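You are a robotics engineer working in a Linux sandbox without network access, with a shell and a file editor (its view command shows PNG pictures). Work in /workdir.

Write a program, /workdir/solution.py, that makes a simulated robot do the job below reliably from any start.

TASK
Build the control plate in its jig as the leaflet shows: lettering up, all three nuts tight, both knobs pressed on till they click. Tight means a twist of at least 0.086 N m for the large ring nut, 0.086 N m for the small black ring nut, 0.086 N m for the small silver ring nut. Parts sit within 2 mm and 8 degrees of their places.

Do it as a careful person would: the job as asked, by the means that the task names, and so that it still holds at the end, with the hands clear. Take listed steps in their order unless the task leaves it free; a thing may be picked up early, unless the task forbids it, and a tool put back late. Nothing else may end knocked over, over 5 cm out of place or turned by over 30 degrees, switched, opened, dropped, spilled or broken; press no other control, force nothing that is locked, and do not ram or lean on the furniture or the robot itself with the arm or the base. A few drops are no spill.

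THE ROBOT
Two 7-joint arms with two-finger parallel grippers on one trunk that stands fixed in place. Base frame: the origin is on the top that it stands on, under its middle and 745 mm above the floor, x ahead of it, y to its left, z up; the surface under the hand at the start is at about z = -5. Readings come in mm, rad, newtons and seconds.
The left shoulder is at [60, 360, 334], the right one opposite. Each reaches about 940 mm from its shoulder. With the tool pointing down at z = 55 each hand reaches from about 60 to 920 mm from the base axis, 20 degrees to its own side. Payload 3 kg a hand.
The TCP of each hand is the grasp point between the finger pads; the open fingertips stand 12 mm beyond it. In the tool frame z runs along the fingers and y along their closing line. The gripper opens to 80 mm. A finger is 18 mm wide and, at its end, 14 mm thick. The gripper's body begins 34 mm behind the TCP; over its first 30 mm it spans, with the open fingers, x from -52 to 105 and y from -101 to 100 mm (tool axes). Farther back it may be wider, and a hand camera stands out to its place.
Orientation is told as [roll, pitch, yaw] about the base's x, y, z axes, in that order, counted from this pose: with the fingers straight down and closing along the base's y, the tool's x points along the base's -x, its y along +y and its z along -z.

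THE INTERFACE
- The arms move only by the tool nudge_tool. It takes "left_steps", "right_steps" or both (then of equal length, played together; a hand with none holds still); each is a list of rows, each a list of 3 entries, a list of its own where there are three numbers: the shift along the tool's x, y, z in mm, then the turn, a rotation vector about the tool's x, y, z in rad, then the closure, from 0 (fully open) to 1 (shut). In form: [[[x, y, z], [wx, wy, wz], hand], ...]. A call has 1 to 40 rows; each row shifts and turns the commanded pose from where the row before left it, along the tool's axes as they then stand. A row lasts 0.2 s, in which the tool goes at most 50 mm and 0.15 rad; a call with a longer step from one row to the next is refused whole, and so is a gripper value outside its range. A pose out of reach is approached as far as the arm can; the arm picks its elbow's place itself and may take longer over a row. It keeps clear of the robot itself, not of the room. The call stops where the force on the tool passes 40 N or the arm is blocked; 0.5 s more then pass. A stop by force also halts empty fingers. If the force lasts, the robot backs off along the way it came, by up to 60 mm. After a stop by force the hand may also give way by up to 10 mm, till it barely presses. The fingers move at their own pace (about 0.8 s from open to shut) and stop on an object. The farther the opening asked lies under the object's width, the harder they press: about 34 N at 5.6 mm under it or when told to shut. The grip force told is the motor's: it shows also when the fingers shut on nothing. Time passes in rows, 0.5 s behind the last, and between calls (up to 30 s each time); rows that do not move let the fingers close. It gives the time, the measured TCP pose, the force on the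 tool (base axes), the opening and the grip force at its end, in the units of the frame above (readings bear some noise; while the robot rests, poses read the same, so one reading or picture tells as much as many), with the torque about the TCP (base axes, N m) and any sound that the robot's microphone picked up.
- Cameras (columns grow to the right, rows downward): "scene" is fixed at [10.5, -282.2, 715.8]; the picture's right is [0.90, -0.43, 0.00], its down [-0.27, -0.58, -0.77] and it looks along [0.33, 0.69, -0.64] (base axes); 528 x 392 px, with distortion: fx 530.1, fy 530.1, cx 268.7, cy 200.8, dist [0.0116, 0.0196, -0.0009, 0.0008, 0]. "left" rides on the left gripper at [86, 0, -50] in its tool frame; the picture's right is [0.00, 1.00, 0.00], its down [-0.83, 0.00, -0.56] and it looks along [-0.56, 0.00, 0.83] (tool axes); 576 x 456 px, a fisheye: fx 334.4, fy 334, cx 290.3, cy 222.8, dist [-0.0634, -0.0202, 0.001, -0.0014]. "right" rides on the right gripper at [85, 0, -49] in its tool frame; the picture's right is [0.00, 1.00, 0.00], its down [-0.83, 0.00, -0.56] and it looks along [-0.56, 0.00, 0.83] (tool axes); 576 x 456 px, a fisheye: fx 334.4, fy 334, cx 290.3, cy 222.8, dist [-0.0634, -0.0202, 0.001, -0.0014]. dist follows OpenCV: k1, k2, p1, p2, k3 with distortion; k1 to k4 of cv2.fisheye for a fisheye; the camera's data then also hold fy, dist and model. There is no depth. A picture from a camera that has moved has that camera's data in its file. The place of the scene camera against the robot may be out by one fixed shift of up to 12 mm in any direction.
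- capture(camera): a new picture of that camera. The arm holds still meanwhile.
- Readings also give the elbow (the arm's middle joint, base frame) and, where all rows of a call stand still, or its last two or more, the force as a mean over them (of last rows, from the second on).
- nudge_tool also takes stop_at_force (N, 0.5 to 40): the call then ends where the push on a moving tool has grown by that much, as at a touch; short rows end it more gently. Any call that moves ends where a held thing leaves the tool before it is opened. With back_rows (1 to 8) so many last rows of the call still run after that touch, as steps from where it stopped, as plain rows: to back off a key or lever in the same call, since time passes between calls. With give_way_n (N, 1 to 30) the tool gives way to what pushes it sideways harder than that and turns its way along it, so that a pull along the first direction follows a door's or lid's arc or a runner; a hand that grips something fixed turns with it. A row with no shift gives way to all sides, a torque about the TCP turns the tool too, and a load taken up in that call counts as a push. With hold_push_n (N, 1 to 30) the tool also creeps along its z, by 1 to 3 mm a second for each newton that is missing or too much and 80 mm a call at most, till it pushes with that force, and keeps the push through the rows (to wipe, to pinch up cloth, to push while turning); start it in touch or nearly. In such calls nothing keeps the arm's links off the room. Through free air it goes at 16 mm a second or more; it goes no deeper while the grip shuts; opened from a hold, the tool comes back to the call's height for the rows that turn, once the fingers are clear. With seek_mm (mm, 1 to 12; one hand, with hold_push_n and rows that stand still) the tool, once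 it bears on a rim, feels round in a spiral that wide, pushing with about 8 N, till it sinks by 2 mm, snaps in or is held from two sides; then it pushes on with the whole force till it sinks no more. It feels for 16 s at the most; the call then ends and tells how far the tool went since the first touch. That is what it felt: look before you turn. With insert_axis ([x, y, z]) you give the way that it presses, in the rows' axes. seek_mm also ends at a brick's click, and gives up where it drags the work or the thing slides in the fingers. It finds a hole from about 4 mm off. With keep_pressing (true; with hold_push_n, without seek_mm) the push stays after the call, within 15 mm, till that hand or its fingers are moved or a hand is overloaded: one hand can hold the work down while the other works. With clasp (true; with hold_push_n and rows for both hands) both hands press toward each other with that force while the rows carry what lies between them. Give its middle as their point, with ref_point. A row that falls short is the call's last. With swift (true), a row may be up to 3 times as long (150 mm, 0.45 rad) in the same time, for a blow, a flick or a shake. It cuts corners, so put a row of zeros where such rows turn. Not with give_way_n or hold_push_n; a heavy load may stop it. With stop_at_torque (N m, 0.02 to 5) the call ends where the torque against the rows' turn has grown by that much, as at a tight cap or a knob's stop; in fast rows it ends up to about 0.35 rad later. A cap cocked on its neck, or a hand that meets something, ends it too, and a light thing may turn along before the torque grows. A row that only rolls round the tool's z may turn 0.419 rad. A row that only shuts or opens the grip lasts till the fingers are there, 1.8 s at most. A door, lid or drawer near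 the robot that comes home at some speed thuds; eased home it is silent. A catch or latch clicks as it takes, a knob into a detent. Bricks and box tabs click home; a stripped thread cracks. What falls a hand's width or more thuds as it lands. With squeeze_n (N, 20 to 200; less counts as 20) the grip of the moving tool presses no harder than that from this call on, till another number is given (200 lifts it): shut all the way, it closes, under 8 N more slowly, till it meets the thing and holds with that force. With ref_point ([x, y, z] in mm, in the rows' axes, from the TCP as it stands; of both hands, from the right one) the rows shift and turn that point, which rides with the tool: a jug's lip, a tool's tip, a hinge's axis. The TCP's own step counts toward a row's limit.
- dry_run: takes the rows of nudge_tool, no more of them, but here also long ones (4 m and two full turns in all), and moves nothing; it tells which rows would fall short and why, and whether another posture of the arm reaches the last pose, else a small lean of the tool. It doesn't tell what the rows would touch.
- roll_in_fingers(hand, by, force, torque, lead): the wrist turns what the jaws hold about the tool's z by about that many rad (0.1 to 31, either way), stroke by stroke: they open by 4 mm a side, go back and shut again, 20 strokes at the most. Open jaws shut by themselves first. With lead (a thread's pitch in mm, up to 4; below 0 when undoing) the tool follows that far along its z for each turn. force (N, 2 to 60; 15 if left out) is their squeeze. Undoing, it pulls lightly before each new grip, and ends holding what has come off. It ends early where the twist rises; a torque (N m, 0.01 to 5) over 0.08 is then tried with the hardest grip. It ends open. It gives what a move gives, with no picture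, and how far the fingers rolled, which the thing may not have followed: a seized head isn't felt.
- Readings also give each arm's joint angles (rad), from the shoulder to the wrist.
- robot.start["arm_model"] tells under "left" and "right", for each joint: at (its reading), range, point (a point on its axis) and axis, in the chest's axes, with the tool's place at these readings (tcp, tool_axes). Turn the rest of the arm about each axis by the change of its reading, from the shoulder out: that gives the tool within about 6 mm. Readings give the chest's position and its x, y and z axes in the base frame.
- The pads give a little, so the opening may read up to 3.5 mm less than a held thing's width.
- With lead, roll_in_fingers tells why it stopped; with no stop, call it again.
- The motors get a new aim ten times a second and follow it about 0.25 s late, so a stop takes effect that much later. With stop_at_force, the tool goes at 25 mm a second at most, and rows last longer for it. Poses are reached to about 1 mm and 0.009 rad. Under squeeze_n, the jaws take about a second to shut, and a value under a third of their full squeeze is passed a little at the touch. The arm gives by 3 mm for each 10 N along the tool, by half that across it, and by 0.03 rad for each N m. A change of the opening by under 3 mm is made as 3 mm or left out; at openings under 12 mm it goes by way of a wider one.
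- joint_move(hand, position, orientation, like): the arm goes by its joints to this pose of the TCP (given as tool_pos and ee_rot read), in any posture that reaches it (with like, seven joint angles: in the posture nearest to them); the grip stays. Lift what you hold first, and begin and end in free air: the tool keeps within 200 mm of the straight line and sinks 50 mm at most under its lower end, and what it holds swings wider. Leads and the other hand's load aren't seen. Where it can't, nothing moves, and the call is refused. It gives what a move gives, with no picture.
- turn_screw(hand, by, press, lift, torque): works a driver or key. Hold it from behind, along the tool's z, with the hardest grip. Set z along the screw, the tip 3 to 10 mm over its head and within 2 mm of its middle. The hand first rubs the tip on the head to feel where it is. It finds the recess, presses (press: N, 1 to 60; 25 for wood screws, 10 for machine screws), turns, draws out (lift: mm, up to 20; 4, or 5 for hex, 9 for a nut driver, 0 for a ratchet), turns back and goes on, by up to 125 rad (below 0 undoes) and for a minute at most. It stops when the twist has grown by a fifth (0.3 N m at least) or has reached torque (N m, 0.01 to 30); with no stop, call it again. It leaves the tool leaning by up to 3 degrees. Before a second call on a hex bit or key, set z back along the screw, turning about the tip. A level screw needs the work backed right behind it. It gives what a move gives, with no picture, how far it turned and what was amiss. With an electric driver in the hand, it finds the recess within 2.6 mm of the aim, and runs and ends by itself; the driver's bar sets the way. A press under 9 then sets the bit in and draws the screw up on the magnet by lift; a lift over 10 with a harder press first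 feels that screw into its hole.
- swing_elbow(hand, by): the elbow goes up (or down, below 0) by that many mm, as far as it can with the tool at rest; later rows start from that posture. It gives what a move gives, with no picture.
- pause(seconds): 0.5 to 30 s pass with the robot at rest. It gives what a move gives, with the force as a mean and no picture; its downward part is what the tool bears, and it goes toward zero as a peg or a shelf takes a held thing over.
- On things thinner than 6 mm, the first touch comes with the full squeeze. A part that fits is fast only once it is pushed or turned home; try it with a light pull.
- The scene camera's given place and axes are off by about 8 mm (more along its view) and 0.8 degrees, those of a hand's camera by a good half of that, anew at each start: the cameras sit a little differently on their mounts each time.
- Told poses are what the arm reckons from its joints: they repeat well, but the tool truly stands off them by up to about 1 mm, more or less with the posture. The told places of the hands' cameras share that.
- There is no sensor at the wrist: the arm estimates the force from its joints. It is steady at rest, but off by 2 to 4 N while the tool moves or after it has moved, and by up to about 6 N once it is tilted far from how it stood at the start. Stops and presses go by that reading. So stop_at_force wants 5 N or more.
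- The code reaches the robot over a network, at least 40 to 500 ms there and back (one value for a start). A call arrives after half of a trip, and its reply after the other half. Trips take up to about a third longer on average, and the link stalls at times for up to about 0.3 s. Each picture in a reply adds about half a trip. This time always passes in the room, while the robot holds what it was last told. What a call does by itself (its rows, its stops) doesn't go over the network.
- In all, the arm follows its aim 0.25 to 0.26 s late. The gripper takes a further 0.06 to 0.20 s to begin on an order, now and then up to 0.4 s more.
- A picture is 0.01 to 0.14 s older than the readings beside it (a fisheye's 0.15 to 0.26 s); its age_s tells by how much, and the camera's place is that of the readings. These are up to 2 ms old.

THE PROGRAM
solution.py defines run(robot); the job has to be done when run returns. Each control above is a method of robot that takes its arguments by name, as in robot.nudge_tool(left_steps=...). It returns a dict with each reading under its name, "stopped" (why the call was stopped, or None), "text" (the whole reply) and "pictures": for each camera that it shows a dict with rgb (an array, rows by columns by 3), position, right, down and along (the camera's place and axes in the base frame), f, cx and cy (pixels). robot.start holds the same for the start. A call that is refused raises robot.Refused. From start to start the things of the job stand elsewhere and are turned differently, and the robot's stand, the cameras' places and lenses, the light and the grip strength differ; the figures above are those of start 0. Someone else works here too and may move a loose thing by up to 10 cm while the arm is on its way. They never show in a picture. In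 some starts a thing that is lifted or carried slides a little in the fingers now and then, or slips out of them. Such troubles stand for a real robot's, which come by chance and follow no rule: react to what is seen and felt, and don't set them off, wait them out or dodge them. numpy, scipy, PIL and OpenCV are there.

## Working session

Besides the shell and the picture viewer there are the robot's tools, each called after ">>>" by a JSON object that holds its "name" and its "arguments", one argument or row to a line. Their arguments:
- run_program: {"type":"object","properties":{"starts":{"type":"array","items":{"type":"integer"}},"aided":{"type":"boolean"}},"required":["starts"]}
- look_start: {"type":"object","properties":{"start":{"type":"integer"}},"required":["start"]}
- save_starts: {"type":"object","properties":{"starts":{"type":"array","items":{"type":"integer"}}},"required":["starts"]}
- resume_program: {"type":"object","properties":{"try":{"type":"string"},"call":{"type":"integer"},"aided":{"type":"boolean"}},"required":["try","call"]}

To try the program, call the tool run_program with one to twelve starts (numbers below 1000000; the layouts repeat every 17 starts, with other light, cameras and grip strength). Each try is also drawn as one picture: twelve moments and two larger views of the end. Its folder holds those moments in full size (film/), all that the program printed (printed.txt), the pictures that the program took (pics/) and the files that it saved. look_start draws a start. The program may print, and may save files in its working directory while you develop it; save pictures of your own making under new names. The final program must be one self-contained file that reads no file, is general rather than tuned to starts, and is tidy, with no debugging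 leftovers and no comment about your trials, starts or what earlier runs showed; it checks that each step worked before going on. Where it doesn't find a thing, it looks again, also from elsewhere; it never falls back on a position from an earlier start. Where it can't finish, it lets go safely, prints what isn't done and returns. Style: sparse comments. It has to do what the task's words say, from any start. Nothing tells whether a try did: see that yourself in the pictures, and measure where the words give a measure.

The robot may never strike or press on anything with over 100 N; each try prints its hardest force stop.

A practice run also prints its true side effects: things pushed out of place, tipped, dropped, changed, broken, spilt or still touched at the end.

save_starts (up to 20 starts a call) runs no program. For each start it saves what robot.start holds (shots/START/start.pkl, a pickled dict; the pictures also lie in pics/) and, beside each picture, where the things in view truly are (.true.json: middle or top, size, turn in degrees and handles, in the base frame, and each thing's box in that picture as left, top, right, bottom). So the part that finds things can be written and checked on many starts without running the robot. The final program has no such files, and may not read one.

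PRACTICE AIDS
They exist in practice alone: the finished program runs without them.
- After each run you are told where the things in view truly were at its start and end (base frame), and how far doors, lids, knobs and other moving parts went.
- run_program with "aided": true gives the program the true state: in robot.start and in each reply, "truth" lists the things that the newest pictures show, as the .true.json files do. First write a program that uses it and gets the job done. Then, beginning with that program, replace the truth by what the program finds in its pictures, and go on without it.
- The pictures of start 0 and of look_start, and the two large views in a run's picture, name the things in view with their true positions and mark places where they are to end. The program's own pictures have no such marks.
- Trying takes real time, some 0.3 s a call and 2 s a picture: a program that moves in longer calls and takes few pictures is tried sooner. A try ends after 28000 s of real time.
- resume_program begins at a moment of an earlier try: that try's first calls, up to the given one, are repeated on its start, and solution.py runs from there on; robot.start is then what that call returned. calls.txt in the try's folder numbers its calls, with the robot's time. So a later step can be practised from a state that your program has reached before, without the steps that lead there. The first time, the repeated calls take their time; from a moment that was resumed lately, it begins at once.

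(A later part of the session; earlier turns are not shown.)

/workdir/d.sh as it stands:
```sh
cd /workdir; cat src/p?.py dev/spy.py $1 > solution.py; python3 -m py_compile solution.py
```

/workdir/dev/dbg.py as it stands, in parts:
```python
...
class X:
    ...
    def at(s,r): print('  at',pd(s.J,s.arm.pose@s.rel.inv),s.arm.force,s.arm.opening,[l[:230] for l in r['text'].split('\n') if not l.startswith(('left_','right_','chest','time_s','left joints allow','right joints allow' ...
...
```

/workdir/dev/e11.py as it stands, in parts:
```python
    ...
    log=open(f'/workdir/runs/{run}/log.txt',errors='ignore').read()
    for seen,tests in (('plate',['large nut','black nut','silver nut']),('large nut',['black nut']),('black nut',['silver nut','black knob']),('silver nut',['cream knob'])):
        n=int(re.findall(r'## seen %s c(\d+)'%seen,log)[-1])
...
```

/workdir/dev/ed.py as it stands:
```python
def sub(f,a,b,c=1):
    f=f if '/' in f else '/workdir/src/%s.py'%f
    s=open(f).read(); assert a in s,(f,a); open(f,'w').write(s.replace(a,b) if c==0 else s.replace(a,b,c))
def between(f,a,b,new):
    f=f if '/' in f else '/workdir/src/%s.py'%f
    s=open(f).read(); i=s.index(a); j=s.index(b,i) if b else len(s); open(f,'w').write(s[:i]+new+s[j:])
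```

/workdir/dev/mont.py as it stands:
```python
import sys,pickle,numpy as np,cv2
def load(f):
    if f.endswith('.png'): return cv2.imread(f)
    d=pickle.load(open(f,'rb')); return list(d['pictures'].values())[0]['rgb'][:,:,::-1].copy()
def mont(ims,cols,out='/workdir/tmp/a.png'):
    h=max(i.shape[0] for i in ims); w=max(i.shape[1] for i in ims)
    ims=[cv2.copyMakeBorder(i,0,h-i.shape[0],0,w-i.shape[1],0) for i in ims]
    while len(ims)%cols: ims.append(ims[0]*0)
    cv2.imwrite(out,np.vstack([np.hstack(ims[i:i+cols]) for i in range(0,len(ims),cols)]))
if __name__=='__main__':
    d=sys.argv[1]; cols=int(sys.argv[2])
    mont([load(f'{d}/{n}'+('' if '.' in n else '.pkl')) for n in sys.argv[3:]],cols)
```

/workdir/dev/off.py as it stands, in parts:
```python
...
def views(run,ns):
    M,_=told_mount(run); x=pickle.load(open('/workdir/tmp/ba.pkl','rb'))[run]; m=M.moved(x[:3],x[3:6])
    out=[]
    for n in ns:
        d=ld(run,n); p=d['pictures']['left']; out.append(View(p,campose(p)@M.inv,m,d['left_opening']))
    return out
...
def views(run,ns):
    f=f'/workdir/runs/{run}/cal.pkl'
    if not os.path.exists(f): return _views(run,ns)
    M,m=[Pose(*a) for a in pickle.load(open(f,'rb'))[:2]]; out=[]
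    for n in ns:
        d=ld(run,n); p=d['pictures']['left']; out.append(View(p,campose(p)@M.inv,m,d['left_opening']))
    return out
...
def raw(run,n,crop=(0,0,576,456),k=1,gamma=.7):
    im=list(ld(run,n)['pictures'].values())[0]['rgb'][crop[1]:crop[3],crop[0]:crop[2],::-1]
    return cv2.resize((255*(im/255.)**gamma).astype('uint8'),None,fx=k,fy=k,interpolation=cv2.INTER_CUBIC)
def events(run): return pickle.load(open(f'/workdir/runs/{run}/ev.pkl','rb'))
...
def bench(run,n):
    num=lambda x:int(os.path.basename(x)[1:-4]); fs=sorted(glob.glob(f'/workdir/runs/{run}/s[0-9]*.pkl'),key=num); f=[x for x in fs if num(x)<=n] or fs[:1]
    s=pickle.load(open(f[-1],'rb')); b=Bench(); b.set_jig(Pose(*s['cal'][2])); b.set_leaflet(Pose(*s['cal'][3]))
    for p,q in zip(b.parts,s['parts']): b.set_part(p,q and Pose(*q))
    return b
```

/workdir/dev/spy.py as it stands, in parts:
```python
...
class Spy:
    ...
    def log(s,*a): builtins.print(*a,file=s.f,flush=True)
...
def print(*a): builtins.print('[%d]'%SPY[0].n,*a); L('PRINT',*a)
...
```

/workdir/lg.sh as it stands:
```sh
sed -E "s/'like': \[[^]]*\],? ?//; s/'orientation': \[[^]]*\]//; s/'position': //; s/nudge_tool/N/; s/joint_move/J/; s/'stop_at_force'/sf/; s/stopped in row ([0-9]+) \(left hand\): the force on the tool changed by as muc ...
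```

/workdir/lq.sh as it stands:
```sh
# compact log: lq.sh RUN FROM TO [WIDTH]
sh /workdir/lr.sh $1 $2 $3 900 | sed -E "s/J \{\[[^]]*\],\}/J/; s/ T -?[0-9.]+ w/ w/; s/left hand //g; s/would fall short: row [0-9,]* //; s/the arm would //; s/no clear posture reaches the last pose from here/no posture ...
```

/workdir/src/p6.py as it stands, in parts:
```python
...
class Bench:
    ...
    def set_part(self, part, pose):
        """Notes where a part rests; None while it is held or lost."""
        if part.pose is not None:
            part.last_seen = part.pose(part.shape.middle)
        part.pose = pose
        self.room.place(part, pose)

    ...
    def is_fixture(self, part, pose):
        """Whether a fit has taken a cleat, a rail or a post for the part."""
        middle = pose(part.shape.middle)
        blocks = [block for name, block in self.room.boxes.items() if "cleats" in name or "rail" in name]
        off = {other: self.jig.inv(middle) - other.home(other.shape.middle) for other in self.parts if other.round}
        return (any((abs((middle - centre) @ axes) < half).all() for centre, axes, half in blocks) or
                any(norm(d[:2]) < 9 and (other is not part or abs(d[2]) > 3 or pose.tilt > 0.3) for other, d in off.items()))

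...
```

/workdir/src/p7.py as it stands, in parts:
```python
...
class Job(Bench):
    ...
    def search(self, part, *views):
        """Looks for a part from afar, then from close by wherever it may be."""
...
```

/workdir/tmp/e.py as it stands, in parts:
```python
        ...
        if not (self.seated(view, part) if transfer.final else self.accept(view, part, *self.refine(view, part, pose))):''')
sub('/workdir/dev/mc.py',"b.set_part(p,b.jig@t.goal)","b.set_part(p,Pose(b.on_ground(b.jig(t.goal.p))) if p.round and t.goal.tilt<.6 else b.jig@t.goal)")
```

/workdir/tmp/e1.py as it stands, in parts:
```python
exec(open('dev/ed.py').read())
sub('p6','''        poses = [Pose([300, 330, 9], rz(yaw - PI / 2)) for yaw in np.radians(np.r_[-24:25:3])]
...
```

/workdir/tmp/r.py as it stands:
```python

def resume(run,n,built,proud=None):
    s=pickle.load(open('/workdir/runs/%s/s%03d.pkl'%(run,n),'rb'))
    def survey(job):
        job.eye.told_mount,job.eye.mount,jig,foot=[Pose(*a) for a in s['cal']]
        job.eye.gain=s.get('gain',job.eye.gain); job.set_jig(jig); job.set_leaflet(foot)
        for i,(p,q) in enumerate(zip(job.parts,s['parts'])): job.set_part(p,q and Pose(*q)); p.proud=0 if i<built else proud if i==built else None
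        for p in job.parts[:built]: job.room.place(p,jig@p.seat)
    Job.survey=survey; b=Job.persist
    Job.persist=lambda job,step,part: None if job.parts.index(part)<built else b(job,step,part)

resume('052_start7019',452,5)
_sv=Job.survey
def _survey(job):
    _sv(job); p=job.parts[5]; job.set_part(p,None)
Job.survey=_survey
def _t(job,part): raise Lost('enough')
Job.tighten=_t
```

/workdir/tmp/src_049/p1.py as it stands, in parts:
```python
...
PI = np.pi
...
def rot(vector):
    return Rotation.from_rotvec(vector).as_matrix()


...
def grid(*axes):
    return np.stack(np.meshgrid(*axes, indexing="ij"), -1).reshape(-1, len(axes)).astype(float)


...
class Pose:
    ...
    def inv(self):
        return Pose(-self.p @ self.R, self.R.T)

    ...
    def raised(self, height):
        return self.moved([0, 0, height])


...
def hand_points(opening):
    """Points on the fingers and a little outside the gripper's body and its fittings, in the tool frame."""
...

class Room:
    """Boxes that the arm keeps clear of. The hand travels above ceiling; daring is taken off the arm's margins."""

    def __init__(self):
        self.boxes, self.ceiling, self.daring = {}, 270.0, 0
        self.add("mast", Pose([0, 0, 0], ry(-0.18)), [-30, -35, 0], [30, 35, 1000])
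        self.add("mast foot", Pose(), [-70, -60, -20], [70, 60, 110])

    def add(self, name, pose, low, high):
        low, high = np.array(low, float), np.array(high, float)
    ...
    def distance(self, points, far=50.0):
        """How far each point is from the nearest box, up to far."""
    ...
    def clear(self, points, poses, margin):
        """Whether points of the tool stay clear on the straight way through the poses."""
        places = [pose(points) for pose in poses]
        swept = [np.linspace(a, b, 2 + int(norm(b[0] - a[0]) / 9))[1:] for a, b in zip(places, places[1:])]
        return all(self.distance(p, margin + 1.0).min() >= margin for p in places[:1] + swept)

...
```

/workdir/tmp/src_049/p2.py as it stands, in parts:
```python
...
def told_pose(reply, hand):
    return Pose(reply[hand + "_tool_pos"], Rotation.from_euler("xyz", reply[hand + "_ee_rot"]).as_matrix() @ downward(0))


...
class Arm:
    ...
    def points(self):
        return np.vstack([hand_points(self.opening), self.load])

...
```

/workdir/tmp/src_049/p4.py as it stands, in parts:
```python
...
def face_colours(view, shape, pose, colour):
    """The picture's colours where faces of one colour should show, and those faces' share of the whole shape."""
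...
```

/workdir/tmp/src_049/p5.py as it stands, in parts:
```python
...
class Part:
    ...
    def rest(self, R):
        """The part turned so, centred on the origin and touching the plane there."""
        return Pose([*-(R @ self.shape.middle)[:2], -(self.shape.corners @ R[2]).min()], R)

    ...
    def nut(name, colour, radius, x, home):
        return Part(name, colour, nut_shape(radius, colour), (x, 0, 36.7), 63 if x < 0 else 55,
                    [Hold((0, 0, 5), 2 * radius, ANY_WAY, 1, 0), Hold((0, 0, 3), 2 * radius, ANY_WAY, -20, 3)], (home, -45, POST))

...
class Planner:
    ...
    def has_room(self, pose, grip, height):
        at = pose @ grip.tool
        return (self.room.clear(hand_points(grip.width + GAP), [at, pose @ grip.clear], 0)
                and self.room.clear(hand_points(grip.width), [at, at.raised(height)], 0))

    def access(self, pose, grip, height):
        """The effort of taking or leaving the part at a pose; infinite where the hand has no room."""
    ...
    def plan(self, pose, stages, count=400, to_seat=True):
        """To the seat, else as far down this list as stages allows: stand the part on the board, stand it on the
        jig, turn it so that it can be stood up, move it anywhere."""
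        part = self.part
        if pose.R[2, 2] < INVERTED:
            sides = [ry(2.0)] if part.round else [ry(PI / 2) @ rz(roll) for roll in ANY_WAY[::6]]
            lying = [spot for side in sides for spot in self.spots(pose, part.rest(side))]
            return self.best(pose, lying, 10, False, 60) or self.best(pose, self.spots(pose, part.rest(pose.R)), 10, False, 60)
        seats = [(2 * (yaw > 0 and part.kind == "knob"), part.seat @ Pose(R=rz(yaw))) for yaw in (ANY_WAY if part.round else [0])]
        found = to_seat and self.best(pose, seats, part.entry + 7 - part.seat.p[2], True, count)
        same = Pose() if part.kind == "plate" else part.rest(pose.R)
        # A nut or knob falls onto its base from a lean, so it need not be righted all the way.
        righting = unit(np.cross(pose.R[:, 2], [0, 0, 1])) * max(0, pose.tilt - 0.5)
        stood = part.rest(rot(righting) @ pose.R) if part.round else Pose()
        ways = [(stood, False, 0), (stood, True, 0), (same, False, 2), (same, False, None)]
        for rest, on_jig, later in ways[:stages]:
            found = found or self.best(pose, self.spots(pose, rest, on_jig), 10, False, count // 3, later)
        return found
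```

```bash
cd /workdir; sh lg.sh 055_start7019 | grep -a -E "PLAN|TOUCH|PRINT|put |in hand|seen|SEEN" | sed -E 's/ q \[[^]]*\]//; s/ T -?[0-9.]+ w/ w/; s/black nut//' | cut -c1-190 | head -90
```

```text
   ## seen  c9 0.74 [287.5 276.5  17.1] yaw -7.7 tilt 90.0 TRUE [291.0,277.0,17.0] y-96.0 t90 [10.0,24.0]
   ## PLAN  cost 1.2 w 14.3 dare 0 [-6. -0. 10.] (297 276 23 y175 l0) (389 337 22 y-126 l0) False [92. 68.  7.] tilt 90
   ## seen  c28 0.8 [288.1 276.7  17.6] yaw -6.0 tilt 90.0 TRUE [291.0,277.0,17.0] y-96.0 t90 [10.0,24.0]
30 N {sf: 7,'l': (18,[0.5,-0.2,20.8],[-0.001,-0.0,0.001],0.66)} ->t 999.7 p [297.1,276.1,28.6] [-0.012,0.002,3.045] F [0.1,0.8,0.4] w 27.0 0.0 TOUCH 15
   ## PRINT Trying again: the fingers met something beside the .
   ## seen  c45 0.79 [287.5 277.8  16.7] yaw -6.3 tilt 90.0 TRUE [291.0,277.0,17.0] y-96.0 t90 [10.0,24.0]
   ## PLAN  cost 1.2 w 14.3 dare 0 [-6.  0. 10.] (297 277 23 y-7 l-0) (389 337 22 y53 l-0) False [92. 68.  7.] tilt 90
   ## seen  c61 0.81 [287.8 277.6  17.2] yaw -7.3 tilt 90.0 TRUE [291.0,277.0,17.0] y-96.0 t90 [10.0,24.0]
63 N {sf: 7,'l': (18,[-0.4,-0.3,21.0],[0.001,0.001,-0.0],0.66)} ->t 1082.9 p [297.2,277.1,29.2] [0.007,-0.002,-0.122] F [1.8,0.2,0.6] w 27.7 0.1 TOUCH 15
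   ## PRINT Trying again: the fingers met something beside the .
   ## seen  c77 0.79 [287.8 277.6  16.7] yaw -7.6 tilt 90.0 TRUE [291.0,277.0,17.0] y-96.0 t90 [10.0,24.0]
   ## PLAN  cost 1.8 w 14.3 dare 0 [-7. -0.  9.] (297 277 24 y174 l10) (389 336 23 y-126 l10) False [92. 68.  7.] tilt 90
   ## seen  c96 0.7 [287.2 277.6  17. ] yaw -7.3 tilt 90.0 TRUE [291.0,277.0,17.0] y-96.0 t90 [10.0,24.0]
98 N {sf: 7,'l': (21,[-0.5,0.2,24.9],[-0.002,0.0,0.002],0.66)} ->t 1174.2 p [296.5,277.6,24.8] [-0.016,0.175,3.042] F [0.8,-0.4,3.2] w 27.6 0.1 TOUCH 20
   ## in hand  [0.9,-0.0,0.1,0.0,-3.8,-0.0] [np.float64(0.68),np.float64(0.69),np.float64(0.84),np.float64(0.77)] TRUE [386.0,331.0,27.0] y-36.0 t90 [19.0,34.0]
117 N {sf: 6,'l': (14,[-1.8,0.4,15.7],[-0.001,0.0,0.0],1.0)} ->t 1193.6 p [388.5,337.1,30.6] [-0.019,0.108,-2.195] F [1.1,0.4,1.0] w 14.3 23.5 TOUCH 5
   ## in hand  [0.0,0.0,-0.0,0.0,0.0,0.0] [np.float64(0.7),np.float64(0.69),np.float64(0.72),np.float64(0.7)] TRUE [386.0,332.0,27.0] y-36.0 t93 [19.0,34.0]
124 N {sf: 6,'l': (14,[-1.9,-0.0,16.1],[0.003,-0.001,0.002],1.0)} ->t 1198.2 p [389.6,336.9,31.5] [-0.01,0.112,-2.194] F [1.3,0.6,-0.3] w 14.3 23.5 TOUCH 5
   ## in hand  [0.0,-0.0,-0.0,0.0,0.0,0.0] [np.float64(0.7),np.float64(0.71),np.float64(0.72),np.float64(0.71)] TRUE [386.0,331.0,25.0] y-35.0 t93 [18.0,32.0]
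132 N {sf: 6,'l': (14,[-1.8,0.3,15.7],[0.004,-0.0,-0.001],1.0)} ->t 1219.8 p [388.8,336.3,31.2] [-0.011,0.11,-2.203] F [2.3,-0.1,1.7] w 14.3 23.6 TOUCH 5
   ## in hand  [-0.6,0.0,-0.3,0.0,-0.0,-0.0] [np.float64(0.69),np.float64(0.69),np.float64(0.72),np.float64(0.65)] TRUE [387.0,330.0,24.0] y-37.0 t91 [16.0,32.0]
140 N {sf: 6,'l': (14,[-2.0,-0.1,15.7],[0.001,-0.0,0.001],1.0)} ->t 1241.6 p [389.4,336.5,30.9] [-0.018,0.117,-2.196] F [2.3,0.2,1.2] w 14.1 22.8 TOUCH 5
   ## put  [-0.4,-0.7,1.1,-2.8,0.8,4.1]
   ## seen  c154 0.73 [388.5 334.5  17.4] yaw 60.1 tilt 90.1 TRUE [387.0,331.0,17.0] y-33.0 t90 [10.0,24.0]
   ## PLAN  cost 0.0 w 14.3 dare 7 [-6. -0. 10.] (383 326 23 y58 l-0) (381 375 22 y57 l-0) False [38. 72.  7.] tilt 90
   ## seen  c169 0.81 [387.5 334.7  17.3] yaw 59.3 tilt 90.1 TRUE [387.0,331.0,17.0] y-33.0 t90 [10.0,24.0]
171 N {sf: 7,'l': (18,[0.3,0.9,21.3],[-0.001,0.001,0.0],0.66)} ->t 1334.8 p [381.8,327.2,29.8] [0.005,-0.005,1.005] F [0.0,-0.1,-0.8] w 27.2 0.0 TOUCH 15
   ## PRINT Trying again: the fingers met something beside the .
   ## seen  c185 0.73 [385.3 329.5  16.9] yaw 58.3 tilt 90.0 TRUE [387.0,331.0,17.0] y-33.0 t90 [10.0,24.0]
   ## PLAN  cost -0.1 w 14.3 dare 7 [-6.  0. 10.] (391 338 23 y58 l-0) (389 467 22 y58 l-0) False [-38.  68.   7.] tilt 90
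   ## seen  c199 0.72 [384.8 330.   16.9] yaw 56.8 tilt 90.0 TRUE [387.0,331.0,17.0] y-33.0 t90 [10.0,24.0]
201 N {sf: 7,'l': (18,[-0.2,0.7,21.3],[0.0,0.0,-0.001],0.66)} ->t 1412.7 p [390.3,338.0,29.1] [0.009,0.0,1.005] F [0.9,-0.1,0.6] w 27.0 0.0 TOUCH 15
   ## PRINT Trying again: the fingers met something beside the .
   ## seen  c215 0.76 [385.2 329.6  17.4] yaw 58.7 tilt 90.0 TRUE [387.0,331.0,17.0] y-33.0 t90 [10.0,24.0]
   ## PLAN  cost 0.1 w 14.3 dare 7 [-6.  0. 10.] (391 338 23 y-122 l0) (389 387 22 y-122 l0) False [43. 68.  7.] tilt 90
   ## seen  c229 0.82 [385.5 330.7  17.6] yaw 60.3 tilt 90.0 TRUE [387.0,331.0,17.0] y-33.0 t90 [10.0,24.0]
231 N {sf: 7,'l': (18,[1.1,-0.4,20.6],[0.002,0.0,-0.0],0.66)} ->t 1489.8 p [391.3,339.7,29.3] [-0.007,0.0,-2.131] F [0.8,1.0,-0.2] w 26.9 0.0 TOUCH 16
   ## PRINT Trying again: the fingers met something beside the .
   ## seen  c245 0.76 [388.2 334.7  17.4] yaw 60.1 tilt 90.1 TRUE [387.0,331.0,17.0] y-33.0 t90 [10.0,24.0]
   ## PLAN  cost 0.1 w 14.3 dare 7 [-6. -0. 10.] (383 326 23 y-122 l0) (381 285 22 y-122 l0) False [127.  72.   7.] tilt 90
   ## seen  c259 0.84 [388.5 335.7  17.7] yaw 60.5 tilt 90.1 TRUE [387.0,331.0,17.0] y-33.0 t90 [10.0,24.0]
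261 N {sf: 7,'l': (18,[1.1,-0.3,20.6],[0.002,-0.0,0.0],0.66)} ->t 1569.2 p [383.6,327.8,29.1] [-0.011,0.003,-2.128] F [0.4,-0.1,1.5] w 27.0 0.0 TOUCH 16
   ## PRINT Trying again: the fingers met something beside the .
   ## seen  c275 0.75 [388.3 334.7  17.7] yaw 57.4 tilt 90.1 TRUE [387.0,331.0,17.0] y-33.0 t90 [10.0,24.0]
   ## PLAN  cost 0.5 w 14.3 dare 7 [-7. -0.  9.] (383 327 24 y57 l10) (382 456 23 y57 l10) False [-42.  72.   7.] tilt 90
   ## seen  c289 0.75 [387.8 334.4  17.5] yaw 56.6 tilt 90.1 TRUE [387.0,331.0,17.0] y-33.0 t90 [10.0,24.0]
291 N {sf: 7,'l': (19,[0.3,0.2,22.2],[-0.001,-0.001,0.001],0.66)} ->t 1649.7 p [383.6,327.8,28.5] [0.011,0.175,0.998] F [1.2,0.3,0.0] w 27.0 0.1 TOUCH 18
   ## PRINT Trying again: the fingers met something beside the .
   ## seen  c305 0.74 [385.2 329.4  17.3] yaw 57.6 tilt 89.9 TRUE [387.0,331.0,17.0] y-33.0 t90 [10.0,24.0]
   ## PLAN  cost 0.9 w 14.3 dare 7 [-7. -0.  9.] (390 337 24 y-122 l10) (388 296 23 y-122 l10) False [133.  68.   7.] tilt 90
   ## seen  c319 0.74 [385.2 330.4  17.5] yaw 58.8 tilt 89.9 TRUE [387.0,331.0,17.0] y-33.0 t90 [10.0,24.0]
321 N {sf: 7,'l': (22,[1.0,-0.6,25.5],[-0.001,0.001,-0.001],0.66)} ->t 1727.3 p [388.6,335.3,31.2] [-0.005,0.173,-2.135] F [0.0,1.7,1.6] w 27.0 0.0 TOUCH 15
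   ## PRINT Trying again: the fingers met something beside the .
   ## seen  c335 0.75 [388.5 334.6  17.2] yaw 60.4 tilt 90.0 TRUE [387.0,331.0,17.0] y-33.0 t90 [10.0,24.0]
   ## PLAN  cost 0.5 w 14.3 dare 7 [-7. -0.  9.] (384 327 24 y-122 l-10) (382 456 23 y-122 l-10) False [-42.  72.   7.] tilt 90
   ## seen  c348 0.83 [388.5 334.8  17.6] yaw 60.6 tilt 90.1 TRUE [387.0,331.0,17.0] y-33.0 t90 [10.0,24.0]
350 N {sf: 7,'l': (19,[-0.0,-0.2,21.7],[-0.0,0.001,-0.001],0.66)} ->t 1805.1 p [383.8,328.6,29.5] [-0.001,-0.175,-2.136] F [-0.5,0.2,-0.1] w 26.9 0.0 TOUCH 18
   ## PRINT Trying again: the fingers met something beside the .
   ## seen  c366 0.73 [388.5 334.6  17.8] yaw 58.7 tilt 90.1 TRUE [387.0,331.0,17.0] y-33.0 t90 [10.0,24.0]
   ## PLAN  cost 3.4 w 14.3 dare 7 [-6. -0.  2.] (388 333 24 y58 l-10) (386 292 23 y58 l-10) False [127.  72.   7.] tilt 90
   ## seen  c381 0.84 [387.3 334.5  17.7] yaw 58.5 tilt 90.1 TRUE [387.0,331.0,17.0] y-33.0 t90 [10.0,24.0]
383 N {sf: 7,'l': (21,[0.6,1.0,24.9],[0.001,-0.001,0.0],0.66)} ->t 1888.5 p [387.0,332.1,30.0] [0.009,-0.173,1.019] F [1.5,1.1,0.0] w 27.0 0.0 TOUCH 15
   ## PRINT Trying again: the fingers met something beside the .
   ## seen  c397 0.73 [388.3 334.5  17. ] yaw 57.7 tilt 90.1 TRUE [387.0,331.0,17.0] y-33.0 t90 [10.0,24.0]
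   ## PLAN  cost 4.1 w 14.3 dare 7 [-7.  0.  6.] (385 330 24 y58 l20) (384 459 24 y58 l20) False [-43.  72.   7.] tilt 90
   ## seen  c411 0.68 [388.3 334.5  17. ] yaw 56.9 tilt 90.1 TRUE [387.0,331.0,17.0] y-33.0 t90 [10.0,24.0]
413 N {sf: 7,'l': (21,[-0.3,-0.1,25.1],[0.002,0.0,0.001],0.66)} ->t 1967.9 p [385.5,330.2,27.2] [0.007,0.347,1.016] F [0.6,1.5,-1.6] w 27.4 0.1 TOUCH 18
   ## in hand  [0.2,-0.1,0.1,0.0,0.0,0.0] [np.float64(0.41),np.float64(0.79),np.float64(0.8),np.float64(0.79)] TRUE [386.0,460.0,27.0] y-33.0 t90 [20.0,34.0]
431 N {sf: 6,'l': (14,[-5.4,-0.0,15.2],[0.0,0.0,-0.0],1.0)} ->t 1989.8 p [384.2,459.7,27.1] [0.007,0.347,1.015] F [-0.2,0.1,-0.6] w 14.1 22.3 TOUCH 9
   ## put  [-0.4,-0.4,-0.7,-0.0,0.0,0.0]
   ## seen  c443 0.79 [387.  464.   16.9] yaw -122.3 tilt 90.0 TRUE [386.0,461.0,17.0] y-33.0 t90 [10.0,24.0]
   ## PLAN  cost -0.1 w 14.3 dare 7 [-6.  0.  9.] (382 456 23 y57 l5) (382 416 23 y56 l5) False [-2. 72.  7.] tilt 90
   ## seen  c458 0.73 [386.3 464.2  16.8] yaw -120.5 tilt 90.0 TRUE [386.0,461.0,17.0] y-33.0 t90 [10.0,24.0]
460 N {sf: 7,'l': (22,[-0.0,0.8,25.3],[0.001,0.0,-0.001],0.66)} ->t 2066.3 p [381.5,456.0,22.7] [0.002,0.089,0.984] F [0.5,-0.1,-1.0] w 27.2 0.1 TOUCH 22
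470 N {sf: 12,'l': (5,[-1.5,-0.3,18.1],[-0.0,0.0,0.001],1.0)} ->t 2077.9 p [382.0,415.8,36.9] [0.021,0.08,0.986] F [0.9,0.5,3.0] w 14.1 22.1 TOUCH 5
485 N {sf: 7,'l': (39,[-3.4,-1.2,45.6],[-0.002,-0.001,-0.001],1.0)} ->t 2105.9 p [295.9,577.3,22.9] [0.022,0.08,0.984] F [1.4,1.1,-0.3] w 14.1 21.5 TOUCH 31
   ## PRINT Trying again: a straight move was stopped.
   ## seen  c499 0.78 [301.6 585.6  16.8] yaw -123.2 tilt 90.0 TRUE [301.0,583.0,17.0] y-34.0 t90 [10.0,24.0]
   ## PLAN  cost -0.9 w 14.3 dare 7 [-6.  0. 10.] (296 577 23 y56 l0) (272 615 22 y56 l0) False [-202.  -38.    7.] tilt 90
   ## seen  c513 0.83 [301.  585.7  17.1] yaw -122.0 tilt 90.0 TRUE [301.0,583.0,17.0] y-34.0 t90 [10.0,24.0]
   ## in hand  [-0.0,0.0,0.1,0.0,-0.0,0.0] [np.float64(0.71),np.float64(0.77),np.float64(0.76),np.float64(0.72)] TRUE [277.0,621.0,27.0] y-34.0 t90 [20.0,34.0]
527 N {sf: 6,'l': (14,[-0.1,0.2,16.0],[-0.0,-0.0,0.001],1.0)} ->t 2196.8 p [272.1,615.4,22.5] [0.0,0.0,0.97] F [1.3,0.7,-0.5] w 14.3 21.6 TOUCH 8
   ## put  [-0.5,0.3,-0.1,-0.1,-0.0,0.0]
   ## seen  c540 0.72 [274.9 618.7  16.7] yaw 35.6 tilt 90.0 TRUE [278.0,621.0,17.0] y-34.0 t90 [10.0,24.0]
   ## PRINT Stopped: the  could not be fitted. Not fitted: black nut,silver nut,black knob,cream knob.
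   ## PRINT real 3937 s
```

```bash
cd /workdir && python3 - <<'E'
exec(open('dev/ed.py').read())
sub('p1','''class Room:
''','''# The gripper's underside, sampled so closely that no shaft fits between the points.
PALM = np.vstack([grid(np.r_[-24:25:6], np.r_[-102:103:6], [-31]), grid(np.r_[-54:-29:6, 72:109:6], np.r_[-18:19:6], [-35])])


class Room:
''')
sub('p5','''                and self.room.clear(hand_points(grip.width), [at, at.raised(height)], 0))
''','''                and self.room.clear(hand_points(grip.width), [at, at.raised(height)], 0)
                and self.room.clear(PALM, [at, pose @ grip.clear], 0))
''')
E
cat > dev/e12.py <<'E'
exec(open('/workdir/dev/off.py').read())
run='055_start7019'; b=bench(run,30); b.set_part(b.parts[5],None)
for l in open(f'/workdir/runs/{run}/log.txt'):
    if 'changed by as much' in l:
        m=re.search(r' p (\[.*?\]) (\[.*?\])',l); P=told_pose({'left_tool_pos':eval(m[1]),'left_ee_rot':eval(m[2])},'left')
        tips=P.inv([b.jig([x,0,z]) for x,z in((-52,62.8),(0,54.15),(52,54.15))]); t=tips[(abs(tips[:,0])<60)&(abs(tips[:,1])<110)]
        print(l.split()[0],'coarse %.1f fine %.1f'%(b.room.distance(P(hand_points(27)[60:])).min(),b.room.distance(P(PALM)).min()),t.round().tolist())
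E
python3 dev/e12.py; cat dev/mc.py | head -40
```

```text
30 coarse 5.4 fine -1.2 [[9.0, -95.0, -34.0]]
63 coarse 3.0 fine -1.1 [[-7.0, 94.0, -34.0]]
98 coarse 2.4 fine -1.1 [[16.0, -93.0, -35.0]]
117 coarse 4.2 fine -2.2 [[29.0, -109.0, -28.0], [-13.0, -79.0, -33.0]]
124 coarse 4.4 fine -1.4 [[28.0, -110.0, -28.0], [-14.0, -80.0, -33.0]]
132 coarse 4.2 fine -1.9 [[28.0, -110.0, -28.0], [-13.0, -79.0, -33.0]]
140 coarse 5.1 fine -1.5 [[-13.0, -80.0, -33.0]]
171 coarse 0.3 fine -2.9 [[-44.0, 107.0, -33.0], [0.0, 79.0, -33.0]]
201 coarse 4.1 fine -0.6 [[-30.0, 108.0, -33.0], [14.0, 80.0, -34.0]]
231 coarse 2.8 fine -1.4 [[29.0, -108.0, -33.0], [-16.0, -80.0, -34.0]]
261 coarse 1.9 fine -1.2 [[43.0, -108.0, -33.0], [-1.0, -80.0, -33.0]]
291 coarse 5.5 fine -0.8 [[-35.0, 108.0, -40.0], [8.0, 80.0, -33.0]]
321 coarse 4.2 fine -2.1 [[38.0, -108.0, -25.0], [-5.0, -80.0, -33.0]]
350 coarse 5.1 fine -1.2 [[35.0, -107.0, -41.0], [-8.0, -80.0, -33.0]]
383 coarse 2.3 fine -0.9 [[-43.0, 108.0, -25.0], [0.0, 81.0, -33.0]]
413 coarse 3.2 fine -1.6 [[-26.0, 108.0, -47.0], [16.0, 81.0, -32.0]]
431 coarse 9.0 fine 6.4 [[39.0, 66.0, -33.0]]
460 coarse 0.7 fine -3.1 [[27.0, 65.0, -47.0]]
470 coarse -0.1 fine -2.3 [[-8.0, 88.0, -34.0], [34.0, 59.0, -23.0]]
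485 coarse 26.4 fine 24.6 []
527 coarse 37.2 fine 36.9 []
exec(open('/workdir/dev/fake.py').read().split("if __name__")[0])
def case(seed):
    rng=np.random.default_rng(seed); lay=int(rng.integers(17)); b=make(lay); k=seed%9; p=b.parts[k]
    for o in b.parts[:k]: b.set_part(o,b.jig@o.seat)
    a=p.pose.p.copy(); b.set_part(p,None)
    while True:
        t=rng.uniform(0,1); place=b.on_ground(a+t*(b.jig(p.seat.p)-a)+rng.normal(size=3)*(35 if p.round else 15))
        tilt=rng.choice({'nut':[0],'knob':[0,PI/2,PI/2,PI],'plate':[0]}.get(p.kind,[0,PI/2,PI/2,PI/2]))
        R=rz(rng.uniform(0,2*PI))@ry(tilt)@rz(rng.integers(4)*PI/2) if p.kind!='plate' else b.jig.R@rz(rng.normal()*.3)
        P=p.rest(R).moved(place)
        if b.room.distance(P(p.shape.hull)).min()>-0.3 and b.jig.inv(place)[0]>-300: break
    b.set_part(p,P); return lay,b,p
if __name__=='__main__':
  for seed in (range(*map(int,sys.argv[1].split(':'))) if ':' in sys.argv[1] else map(int,sys.argv[1:])):
    lay,b,p=case(seed); t0=time.time(); J=b.jig.inv@p.pose
    txt='%d lay%d %s %s tilt%.0f:'%(seed,lay,p.name,J(p.shape.middle).round(),np.degrees(J.tilt))
    for i in range(5):
        P0=p.pose
        try: t=b.next_transfer(p,True)
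        except Lost: txt+=' FAIL'; break
        except Trouble as e:
            b.set_part(p,P0.moved(p.last_seen-P0(p.shape.middle))); txt+=' drag>%s'%b.jig.inv(p.last_seen).round()
            b.set_part(p,p.pose.raised(b.on_ground(p.last_seen)[2]-p.pose(p.shape.corners)[:,2].min())); continue
        txt+=' d%d w%.0f %s'%(b.room.daring,t.grip.width,'OK' if t.final else 'stage')
        if t.final: break
        b.set_part(p,Pose(b.on_ground(b.jig(t.goal.p))) if p.round and t.goal.tilt<.6 else b.jig@t.goal)
    else: txt+=' LOOP'
    print(txt,'%.0fs'%(time.time()-t0),flush=True)
```

```bash
cd /workdir && python3 - <<'E'
exec(open('dev/ed.py').read())
sub('p5','''        # A nut or knob falls onto its base from a lean, so it need not be righted all the way.
''','''        # A nut or knob falls onto its base from a lean, so it need not be righted all the way.
        # The leaning fingertips reach a little lower than a nut.
''')
sub('p5','''part.rest(rot(righting) @ pose.R) if part.round''','''part.rest(rot(righting) @ pose.R).raised(5 * (part.kind == "nut")) if part.round''')
E
cat > dev/mc3.py <<'E'
exec(open('/workdir/dev/mc.py').read().replace("'nut':[0]","'nut':[PI/2]").replace("k=seed%9","k=4+seed%3").replace("'OK' if t.final else 'stage')","'OK' if t.final else 'stage(tilt %.0f, leans %.0f %.0f)'%tuple(np.degrees([t.goal.tilt,PI-(P0@t.grip.tool).tilt,PI-(t.goal@t.grip.tool).tilt])))"))
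E
(timeout 550 python3 dev/mc3.py 0:12 > tmp/a.txt 2>&1 & timeout 550 python3 dev/mc3.py 12:24 > tmp/b.txt 2>&1; wait); cat tmp/a.txt tmp/b.txt
```

```text
0 lay14 large nut [ 85. -10.  28.] tilt90: drag>[115.  -2.  28.] drag>[147.  -2.   9.] d0 w18 stage(tilt 29, leans 20 41) d0 w18 OK 14s
1 lay8 black nut [56.  7. 44.] tilt90: d0 w14 stage(tilt 29, leans 0 61) d0 w14 OK 18s
2 lay14 silver nut [272. -46.   7.] tilt90: d0 w14 stage(tilt 29, leans 5 56) d0 w14 OK 16s
3 lay13 large nut [115. -21.   9.] tilt90: drag>[139.   1.   9.] d0 w18 stage(tilt 29, leans 0 61) d0 w18 OK 16s
4 lay12 black nut [161.  -7.   7.] tilt90: d0 w14 stage(tilt 29, leans 5 56) d0 w14 OK 17s
5 lay11 silver nut [ 74. -18.  44.] tilt90: drag>[ 97. -40.  44.] drag>[106. -71.   7.] drag>[123. -98.   7.] d0 w14 stage(tilt 90, leans 15 15) d0 w14 stage(tilt 29, leans 5 66) LOOP 22s
6 lay7 large nut [  74. -119.   -5.] tilt90: FAIL 9s
7 lay16 black nut [ 52. -11.  44.] tilt90: drag>[ 55. -43.  44.] drag>[ 35. -68.   7.] d0 w14 stage(tilt 90, leans 0 0) d0 w14 stage(tilt 29, leans 5 56) d0 w14 OK 21s
8 lay12 silver nut [126.   5.   7.] tilt90: d7 w14 stage(tilt 90, leans 0 0) d0 w14 stage(tilt 29, leans 5 56) FAIL 191s
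9 lay7 large nut [ 59. -89.   9.] tilt90: FAIL 16s
10 lay13 black nut [141. -62.   7.] tilt90: d0 w14 stage(tilt 90, leans 0 0) d0 w14 stage(tilt 29, leans 0 61) d0 w14 OK 14s
11 lay2 silver nut [165.  21.   7.] tilt90: d0 w14 stage(tilt 90, leans 0 0) d0 w14 stage(tilt 29, leans 0 61) d0 w14 OK 24s
12 lay10 large nut [-67.  24.  28.] tilt90: drag>[-90.  46.  28.] drag>[-90.  78.   9.] drag>[-90. 110.   9.] drag>[-117.  126.   -5.] drag>[-149.  126.   -5.] LOOP 6s
13 lay15 black nut [25. 27. 26.] tilt90: d0 w14 stage(tilt 29, leans 15 46) d0 w14 OK 11s
14 lay2 silver nut [278. -82.   7.] tilt90: drag>[ 270. -113.    7.] drag>[ 248. -136.   -7.] d0 w14 stage(tilt 90, leans 0 0) d0 w14 stage(tilt 29, leans 15 46) d0 w14 OK 26s
15 lay15 large nut [ 16. -58.   9.] tilt90: drag>[-16. -58.   9.] drag>[-47. -67.   9.] drag>[-74. -83.   9.] drag>[-102.  -99.    9.] d7 w18 stage(tilt 90, leans 0 0) LOOP 61s
16 lay9 black nut [73. 10. 44.] tilt90: d0 w14 stage(tilt 29, leans 0 61) d0 w14 OK 13s
17 lay12 silver nut [258. -56.   7.] tilt90: drag>[266. -87.   7.] d0 w14 stage(tilt 29, leans 35 26) d0 w14 OK 10s
18 lay15 large nut [41. 11. 46.] tilt90: d0 w18 stage(tilt 90, leans 0 0) d0 w18 stage(tilt 29, leans 20 41) d0 w18 OK 47s
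19 lay10 black nut [36. 11. 44.] tilt90: d0 w14 stage(tilt 29, leans 30 31) d0 w14 OK 10s
20 lay15 silver nut [144.  25.   7.] tilt90: drag>[128.  52.   7.] d0 w14 stage(tilt 29, leans 35 26) d0 w14 OK 12s
21 lay5 large nut [-43. -73.   9.] tilt90: FAIL 13s
22 lay13 black nut [173. -83.   7.] tilt90: d0 w14 stage(tilt 29, leans 0 61) d0 w14 OK 13s
23 lay0 silver nut [202. -12.   7.] tilt90: d0 w14 stage(tilt 29, leans 0 61) d0 w14 OK 19s
```

```bash
cd /workdir && sh d.sh tmp/r.py; sed -n '/if __name__/,$p' dev/fake.py; cat dev/all.sh; head -c 1500 dev/mc2.py; ls -t tmp/*.txt | head -20
```

```text
if __name__=='__main__':
    for a in sys.argv[1:]:
        print('== layout',a); go(make(*map(int,a.split('.'))))
# all.sh LAYOUTS...
cd /workdir; rm -f tmp/f_*.txt; echo "$@" | tr ' ' '\n' | xargs -P2 -I{} sh -c 'python3 dev/fake.py {} > tmp/f_{}.txt 2>&1'
for n in "$@"; do cat tmp/f_$n.txt; done > tmp/fall.txt
exec(open('/workdir/dev/fake.py').read().split("if __name__")[0])
import builtins,io,contextlib
FJ.sight_jig=lambda s,*a: s.jig
FJ.check_lettering=lambda s,p: 0
FJ.check_pockets=lambda s: s.look_at(s.jig([0, 0, 30]), 160, 0.35)
def layout(seed):
    rng=np.random.default_rng(seed); U=rng.uniform; b=make(int(rng.integers(17)))
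    R=rz(np.radians(U(-97,-83))); J=Pose(-R@[U(200,445),U(-320,-263),-U(3,15)],R)
    for p in b.parts: b.set_part(p,None)
    b.set_jig(J); b.set_leaflet(J@Pose([U(-80,110),U(130,205),-14],rz(np.radians(U(-13,13)))))
    for p in b.parts:
        if p.home: b.set_part(p,J@p.home)
    for p in b.parts[1:3]:
        while True:
            place=b.on_ground(J([U(-260,170),U(-150,150),0]))
            P=p.rest(rz(U(0,7))@(ry(PI/2)@rz(rng.integers(4)*PI/2) if U()<.1 else np.eye(3))).moved(place)
            H=P(p.shape.hull); g=b.on_ground(H)[:,2]
            if place[2]<J.p[2]+1 and b.room.distance(H).min()>-.3 and b.room.distance(np.c_[H[:,:2],0*g+J.p[2]+8],9.).min()>6 and b.room.distance(H+[0,0,20]).min()>5 and norm((place-SHOULDER)[:2])>105 and b.foot.inv(place)[1]<-18: break
        b.set_part(p,P)
    return b
if __name__=='__main__':
  for seed in (range(*map(int,sys.argv[1].split(':'))) if ':' in sys.argv[1] else map(int,sys.argv[1:])):
    b=layout(seed); J=b.jig.inv; t0=time.time()
    print('==',seed,b.jig.p.round(),np.degrees(b.jig.yaw).round(),'foot',(J@b.foot).p.round(),[(J(p.pose(p.shape.middle)).round().tolist(),round(np.degrees(p.pose.tilt)tmp/a.txt
tmp/b.txt
tmp/o1.txt
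tmp/m1.txt
tmp/m2.txt
tmp/o2.txt
tmp/fall.txt
tmp/f_7.2.txt
tmp/f_5.txt
tmp/v9.txt
tmp/f5.txt
tmp/f7.txt
tmp/f1.txt
tmp/f2.txt
tmp/pl7.txt
tmp/pl14.txt
tmp/pl16.txt
tmp/pl12.txt
tmp/pl13.txt
tmp/pl15.txt
```

>>> {"name": "resume_program", "arguments": {
  "try": "051_start7019",
  "call": 524,
  "aided": true
}}

```text
start 7019: the program ran to its end; ended at 1430 s after 310 calls; force stops 0; side effects: none; picture: runs/056_start7019/film.png
truly, at the start (base frame, mm): toggle switch middle [267.0, 666.0, 36.0], turned -90.0 degrees; blue volume pot middle [245.0, 464.0, 32.0], turned 52.0 degrees; green tone pot middle [448.0, 477.0, 18.0], turned 10.0 degrees; brass control plate middle [367.0, 620.0, 18.0], turned -90.0 degrees; large ring nut middle [270.0, 281.0, 20.0], turned -90.0 degrees; small black ring nut middle [269.0, 229.0, 20.0], turned -90.0 degrees; black dome knob middle [354.0, 251.0, 26.0], turned -90.0 degrees; small silver ring nut middle [269.0, 177.0, 20.0], turned -90.0 degrees; cream dome knob middle [354.0, 195.0, 26.0], turned -90.0 degrees; double-coil pickup leaflet middle [565.0, -171.0, 129.0], turned -90.0 degrees; alloy jig middle [316.0, 421.0, 19.0], turned -90.0 degrees; control plate leaflet middle [589.0, 476.0, 129.0], turned -91.0 degrees; control plate work board middle [316.0, 421.0, 10.0], turned -90.0 degrees; bar magnet middle [364.0, -39.0, 19.0], turned -90.0 degrees; black bobbin middle [348.0, 61.0, 16.0], turned -90.0 degrees; steel keeper bar middle [307.0, -39.0, 19.0], turned -90.0 degrees
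truly, at the end (base frame, mm): toggle switch middle [315.0, 473.0, 46.0], turned -94.0 degrees; blue volume pot middle [312.0, 421.0, 42.0], turned -90.0 degrees; green tone pot middle [312.0, 369.0, 42.0], turned -90.0 degrees; brass control plate middle [315.0, 421.0, 46.0], turned -90.0 degrees; large ring nut middle [315.0, 473.0, 50.0], turned -111.0 degrees; small black ring nut middle [340.0, 342.0, 32.0], turned 55.0 degrees; black dome knob middle [354.0, 251.0, 26.0], turned -90.0 degrees; small silver ring nut middle [269.0, 177.0, 20.0], turned -90.0 degrees; cream dome knob middle [354.0, 195.0, 26.0], turned -90.0 degrees; alloy jig middle [315.0, 421.0, 19.0], turned -90.0 degrees; control plate leaflet middle [589.0, 476.0, 129.0], turned -91.0 degrees; control plate work board middle [316.0, 421.0, 10.0], turned -90.0 degrees; double-coil pickup leaflet middle [565.0, -171.0, 129.0], turned -90.0 degrees; black bobbin middle [348.0, 61.0, 16.0], turned -90.0 degrees; cream bobbin middle [278.0, 61.0, 16.0], turned -90.0 degrees
[30] Trying again: the hand cannot get at the black nut.
[62] Trying again: the hand cannot get at the black nut.
[184] Trying again: the black nut did not stay where it was put.
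[303] Stopped: the hand cannot get at the black nut. Not fitted: black nut, silver nut, black knob, cream knob.
[309] real 396 s
```

```bash
cd /workdir && sh lg.sh 056_start7019 | grep -a -E "PLAN|TOUCH|PRINT|put |in hand|seen|SEEN|resolve" | sed -E 's/ q \[[^]]*\]//; s/ T -?[0-9.]+ w/ w/; s/black nut//; s/np.float64//g' | cut -c1-170 | head -70
```

```text
   ## resolve [10,19] 0.77 [287.4 277.7  17.1] tilt 89
   ## seen  c10 0.76 [287.4 277.7  17. ] yaw -5.1 tilt 90.0 TRUE [291.0,277.0,17.0] y-96.0 t90 [10.0,24.0]
27 N {sf: 7,'l': (17,[-0.2,0.1,20.2],[0.0,0.0,-0.001],1.0)} ->t 968.8 p [289.8,277.2,36.9] [0.0,0.0,-0.002] F [1.6,-0.6,0.9] w 0.0 22.6 TOUCH 12
29 N {sf: 12,'l': (16,[-16.0,-27.7,0.0],[0.0,0.0,0.0],1.0)} ->t 971.5 p [291.6,274.2,37.5] [0.007,0.0,0.0] F [-1.5,1.4,6.2] w 0.0 22.7 TOUCH 5
   ## PRINT Trying again: the hand cannot get at the .
   ## resolve [42,51] 0.80 [288.  277.2  17.5] tilt 89
   ## seen  c42 0.77 [288.1 277.2  17.2] yaw -8.1 tilt 90.0 TRUE [291.0,276.0,17.0] y-97.0 t90 [10.0,24.0]
59 N {sf: 7,'l': (17,[0.2,0.0,20.0],[0.0,0.0,0.0],1.0)} ->t 1024.3 p [291.3,277.3,36.8] [0.002,-0.002,-0.002] F [1.4,0.0,1.5] w 0.0 20.3 TOUCH 12
61 N {sf: 12,'l': (16,[-16.0,-27.7,0.0],[0.0,0.0,0.0],1.0)} ->t 1027.1 p [291.6,274.0,37.3] [0.002,0.0,0.0] F [-0.2,0.9,7.1] w 0.0 20.0 TOUCH 5
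   ## PRINT Trying again: the hand cannot get at the .
   ## resolve [74,82] 0.80 [288.1 276.7  17.1] tilt 89
   ## seen  c74 0.79 [288.2 276.6  16.8] yaw -7.3 tilt 90.0 TRUE [291.0,276.0,17.0] y-96.0 t90 [10.0,24.0]
   ## PLAN  cost 8.5 w 14.3 dare 0 [-8. -0.  5.] (293 276 24 y175 l25) (317 181 24 y175 l25) False [240.  -3.   7.] tilt 90
   ## seen  c97 0.79 [288.  276.2  16.8] yaw -6.3 tilt 90.0 TRUE [291.0,276.0,17.0] y-96.0 t90 [10.0,24.0]
99 N {sf: 7,'l': (22,[-0.1,0.4,25.3],[0.001,-0.002,0.001],0.66)} ->t 1096.7 p [292.8,276.1,25.0] [0.002,0.44,3.058] F [0.0,-0.2,4.0] w 27.6 0.0 TOUCH 21
   ## in hand  [0.2,-0.0,0.2,-0.0,0.0,0.0] [(0.47),(0.93),(0.42),(0.93)] TRUE [314.0,180.0,27.0] y-96.0 t90 [20.0,34.0]
114 N {sf: 6,'l': (14,[-6.7,-0.0,14.7],[-0.0,0.0,0.001],1.0)} ->t 1113.7 p [316.5,180.7,25.0] [0.002,0.44,3.058] F [0.1,0.8,2.7] w 14.4 24.8 TOUCH 10
   ## put  [-0.4,-0.3,-0.5,-0.1,0.0,0.0]
   ## resolve [126,132] 0.77 [312.  181.6  17.1] tilt 89
   ## seen  c126 0.76 [311.9 181.5  17.1] yaw -2.1 tilt 90.0 TRUE [315.0,180.0,17.0] y-96.0 t90 [10.0,24.0]
   ## PLAN  cost 5.5 w 14.3 dare 0 [-6.  0. 10.] (322 181 23 y176 l0) (340 342 48 y-34 l61) False [79. 24. 27.] tilt 29
   ## seen  c140 0.82 [312.5 181.2  17.5] yaw -1.4 tilt 90.0 TRUE [315.0,180.0,17.0] y-96.0 t90 [10.0,24.0]
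   ## in hand  [0.3,-0.0,0.3,-0.0,0.0,-0.0] [(0.68),(0.7),(0.74),(0.69)] TRUE [339.0,343.0,48.0] y55.0 t29 [42.0,54.0]
169 N {sf: 6,'l': (14,[-14.2,-0.1,7.9],[0.001,-0.001,0.002],1.0)} ->t 1195.0 p [341.2,341.5,45.2] [0.016,1.072,-0.583] F [1.8,1.0,-1.2] w 14.3 21.5 TOUCH 13
   ## put  [1.3,-0.6,-3.5,-0.3,-0.0,-0.1]
   ## resolve [180,184] 0.80 [339.9 343.   28.9] tilt 3
   ## NOTSEEN  c180 0.76 [339.9 343.1  28.9] yaw -1.1 tilt 0.0 TRUE [340.0,342.0,32.0] y55.0 t0 [29.0,35.0]
   ## PRINT Trying again: the  did not stay where it was put.
   ## resolve [195,200] 0.78 [340.1 342.6  29.1] tilt 2
   ## NOTSEEN  c195 0.75 [340.  342.7  29. ] yaw -1.6 tilt 0.0 TRUE [340.0,342.0,32.0] y55.0 t0 [29.0,35.0]
   ## resolve [203,205] 0.51 [275.8 364.2   0. ] tilt 85
   ## NOTSEEN  c203 0.46 [275.8 364.2   0. ] yaw 24.6 tilt 84.7 TRUE [340.0,342.0,32.0] y55.0 t0 [29.0,35.0]
   ## resolve [217,226] 0.49 [267.2 231.3  14.2] tilt 116
   ## NOTSEEN  c217 0.44 [267.2 231.3  14.2] yaw -145.0 tilt 115.7 TRUE [340.0,342.0,32.0] y55.0 t0 [29.0,35.0]
   ## resolve [233,240] 0.28 [422.1 336.1  -4.8] tilt 102
   ## NOTSEEN  c233 0.47 [420.8 332.4   2.1] yaw -0.6 tilt 90.1 TRUE [340.0,342.0,32.0] y55.0 t0 [29.0,35.0]
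   ## resolve [254,261] 0.32 [360.4  87.8  15.6] tilt 61
   ## NOTSEEN  c254 0.34 [342.1  87.7   2.1] yaw 110.3 tilt 90.0 TRUE [340.0,342.0,32.0] y55.0 t0 [29.0,35.0]
   ## resolve [269,275] 0.62 [151.8 443.9  -1.9] tilt 99
   ## NOTSEEN  c269 0.57 [151.8 443.9  -1.9] yaw -126.5 tilt 98.7 TRUE [340.0,342.0,32.0] y55.0 t0 [29.0,35.0]
   ## resolve [286,290] 0.75 [ 89.1 447.8  18.8] tilt 66
   ## NOTSEEN  c286 0.7 [ 89.1 447.8  18.8] yaw -163.0 tilt 65.7 TRUE [340.0,342.0,32.0] y55.0 t0 [29.0,35.0]
   ## resolve [294,303] 0.64 [ 53.3 260.9  -2.5] tilt 78
   ## seen  c294 0.59 [ 53.3 260.9  -2.5] yaw 100.8 tilt 78.1 TRUE [340.0,342.0,32.0] y55.0 t0 [29.0,35.0]
   ## PRINT Stopped: the hand cannot get at the . Not fitted: black nut,silver nut,black knob,cream knob.
   ## PRINT real 396 s
```

```bash
cd /workdir && cat > dev/e12.py <<'E'
exec(open('/workdir/dev/off.py').read())
run='056_start7019'; b=bench(run,30); p=b.parts[5]; b.set_part(p,None); t=[]
for e in events(run):
    if e[0]=='seen':
        v=views(run,[e[1]])[0]; P=Pose(*e[3]); rgb=face_colours(v,p.shape,P,'black')[0]; g=face_colours(v,p.shape,P,'graphite')[0]
        print(e[1],round(e[4],2),e[5],b.is_fixture(p,P),len(rgb),np.median(rgb,0),len(g),np.median(g,0),np.percentile(v.rgb,65))
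        if e[1] in (180,195,286,294): t.append(raw(run,e[1]))
cv2.imwrite('/workdir/tmp/m.png',np.vstack([np.hstack(t[:2]),np.hstack(t[2:4])]))
E
python3 dev/e12.py 2>&1 | grep -v Warn
```

```text
Traceback (most recent call last):
  File "/workdir/dev/e12.py", line 5, in <module>
    v=views(run,[e[1]])[0]; P=Pose(*e[3]); rgb=face_colours(v,p.shape,P,'black')[0]; g=face_colours(v,p.shape,P,'graphite')[0]
      ~~~~~^^^^^^^^^^^^
  File "<string>", line 46, in views
  File "<string>", line 26, in views
KeyError: '056_start7019'
```

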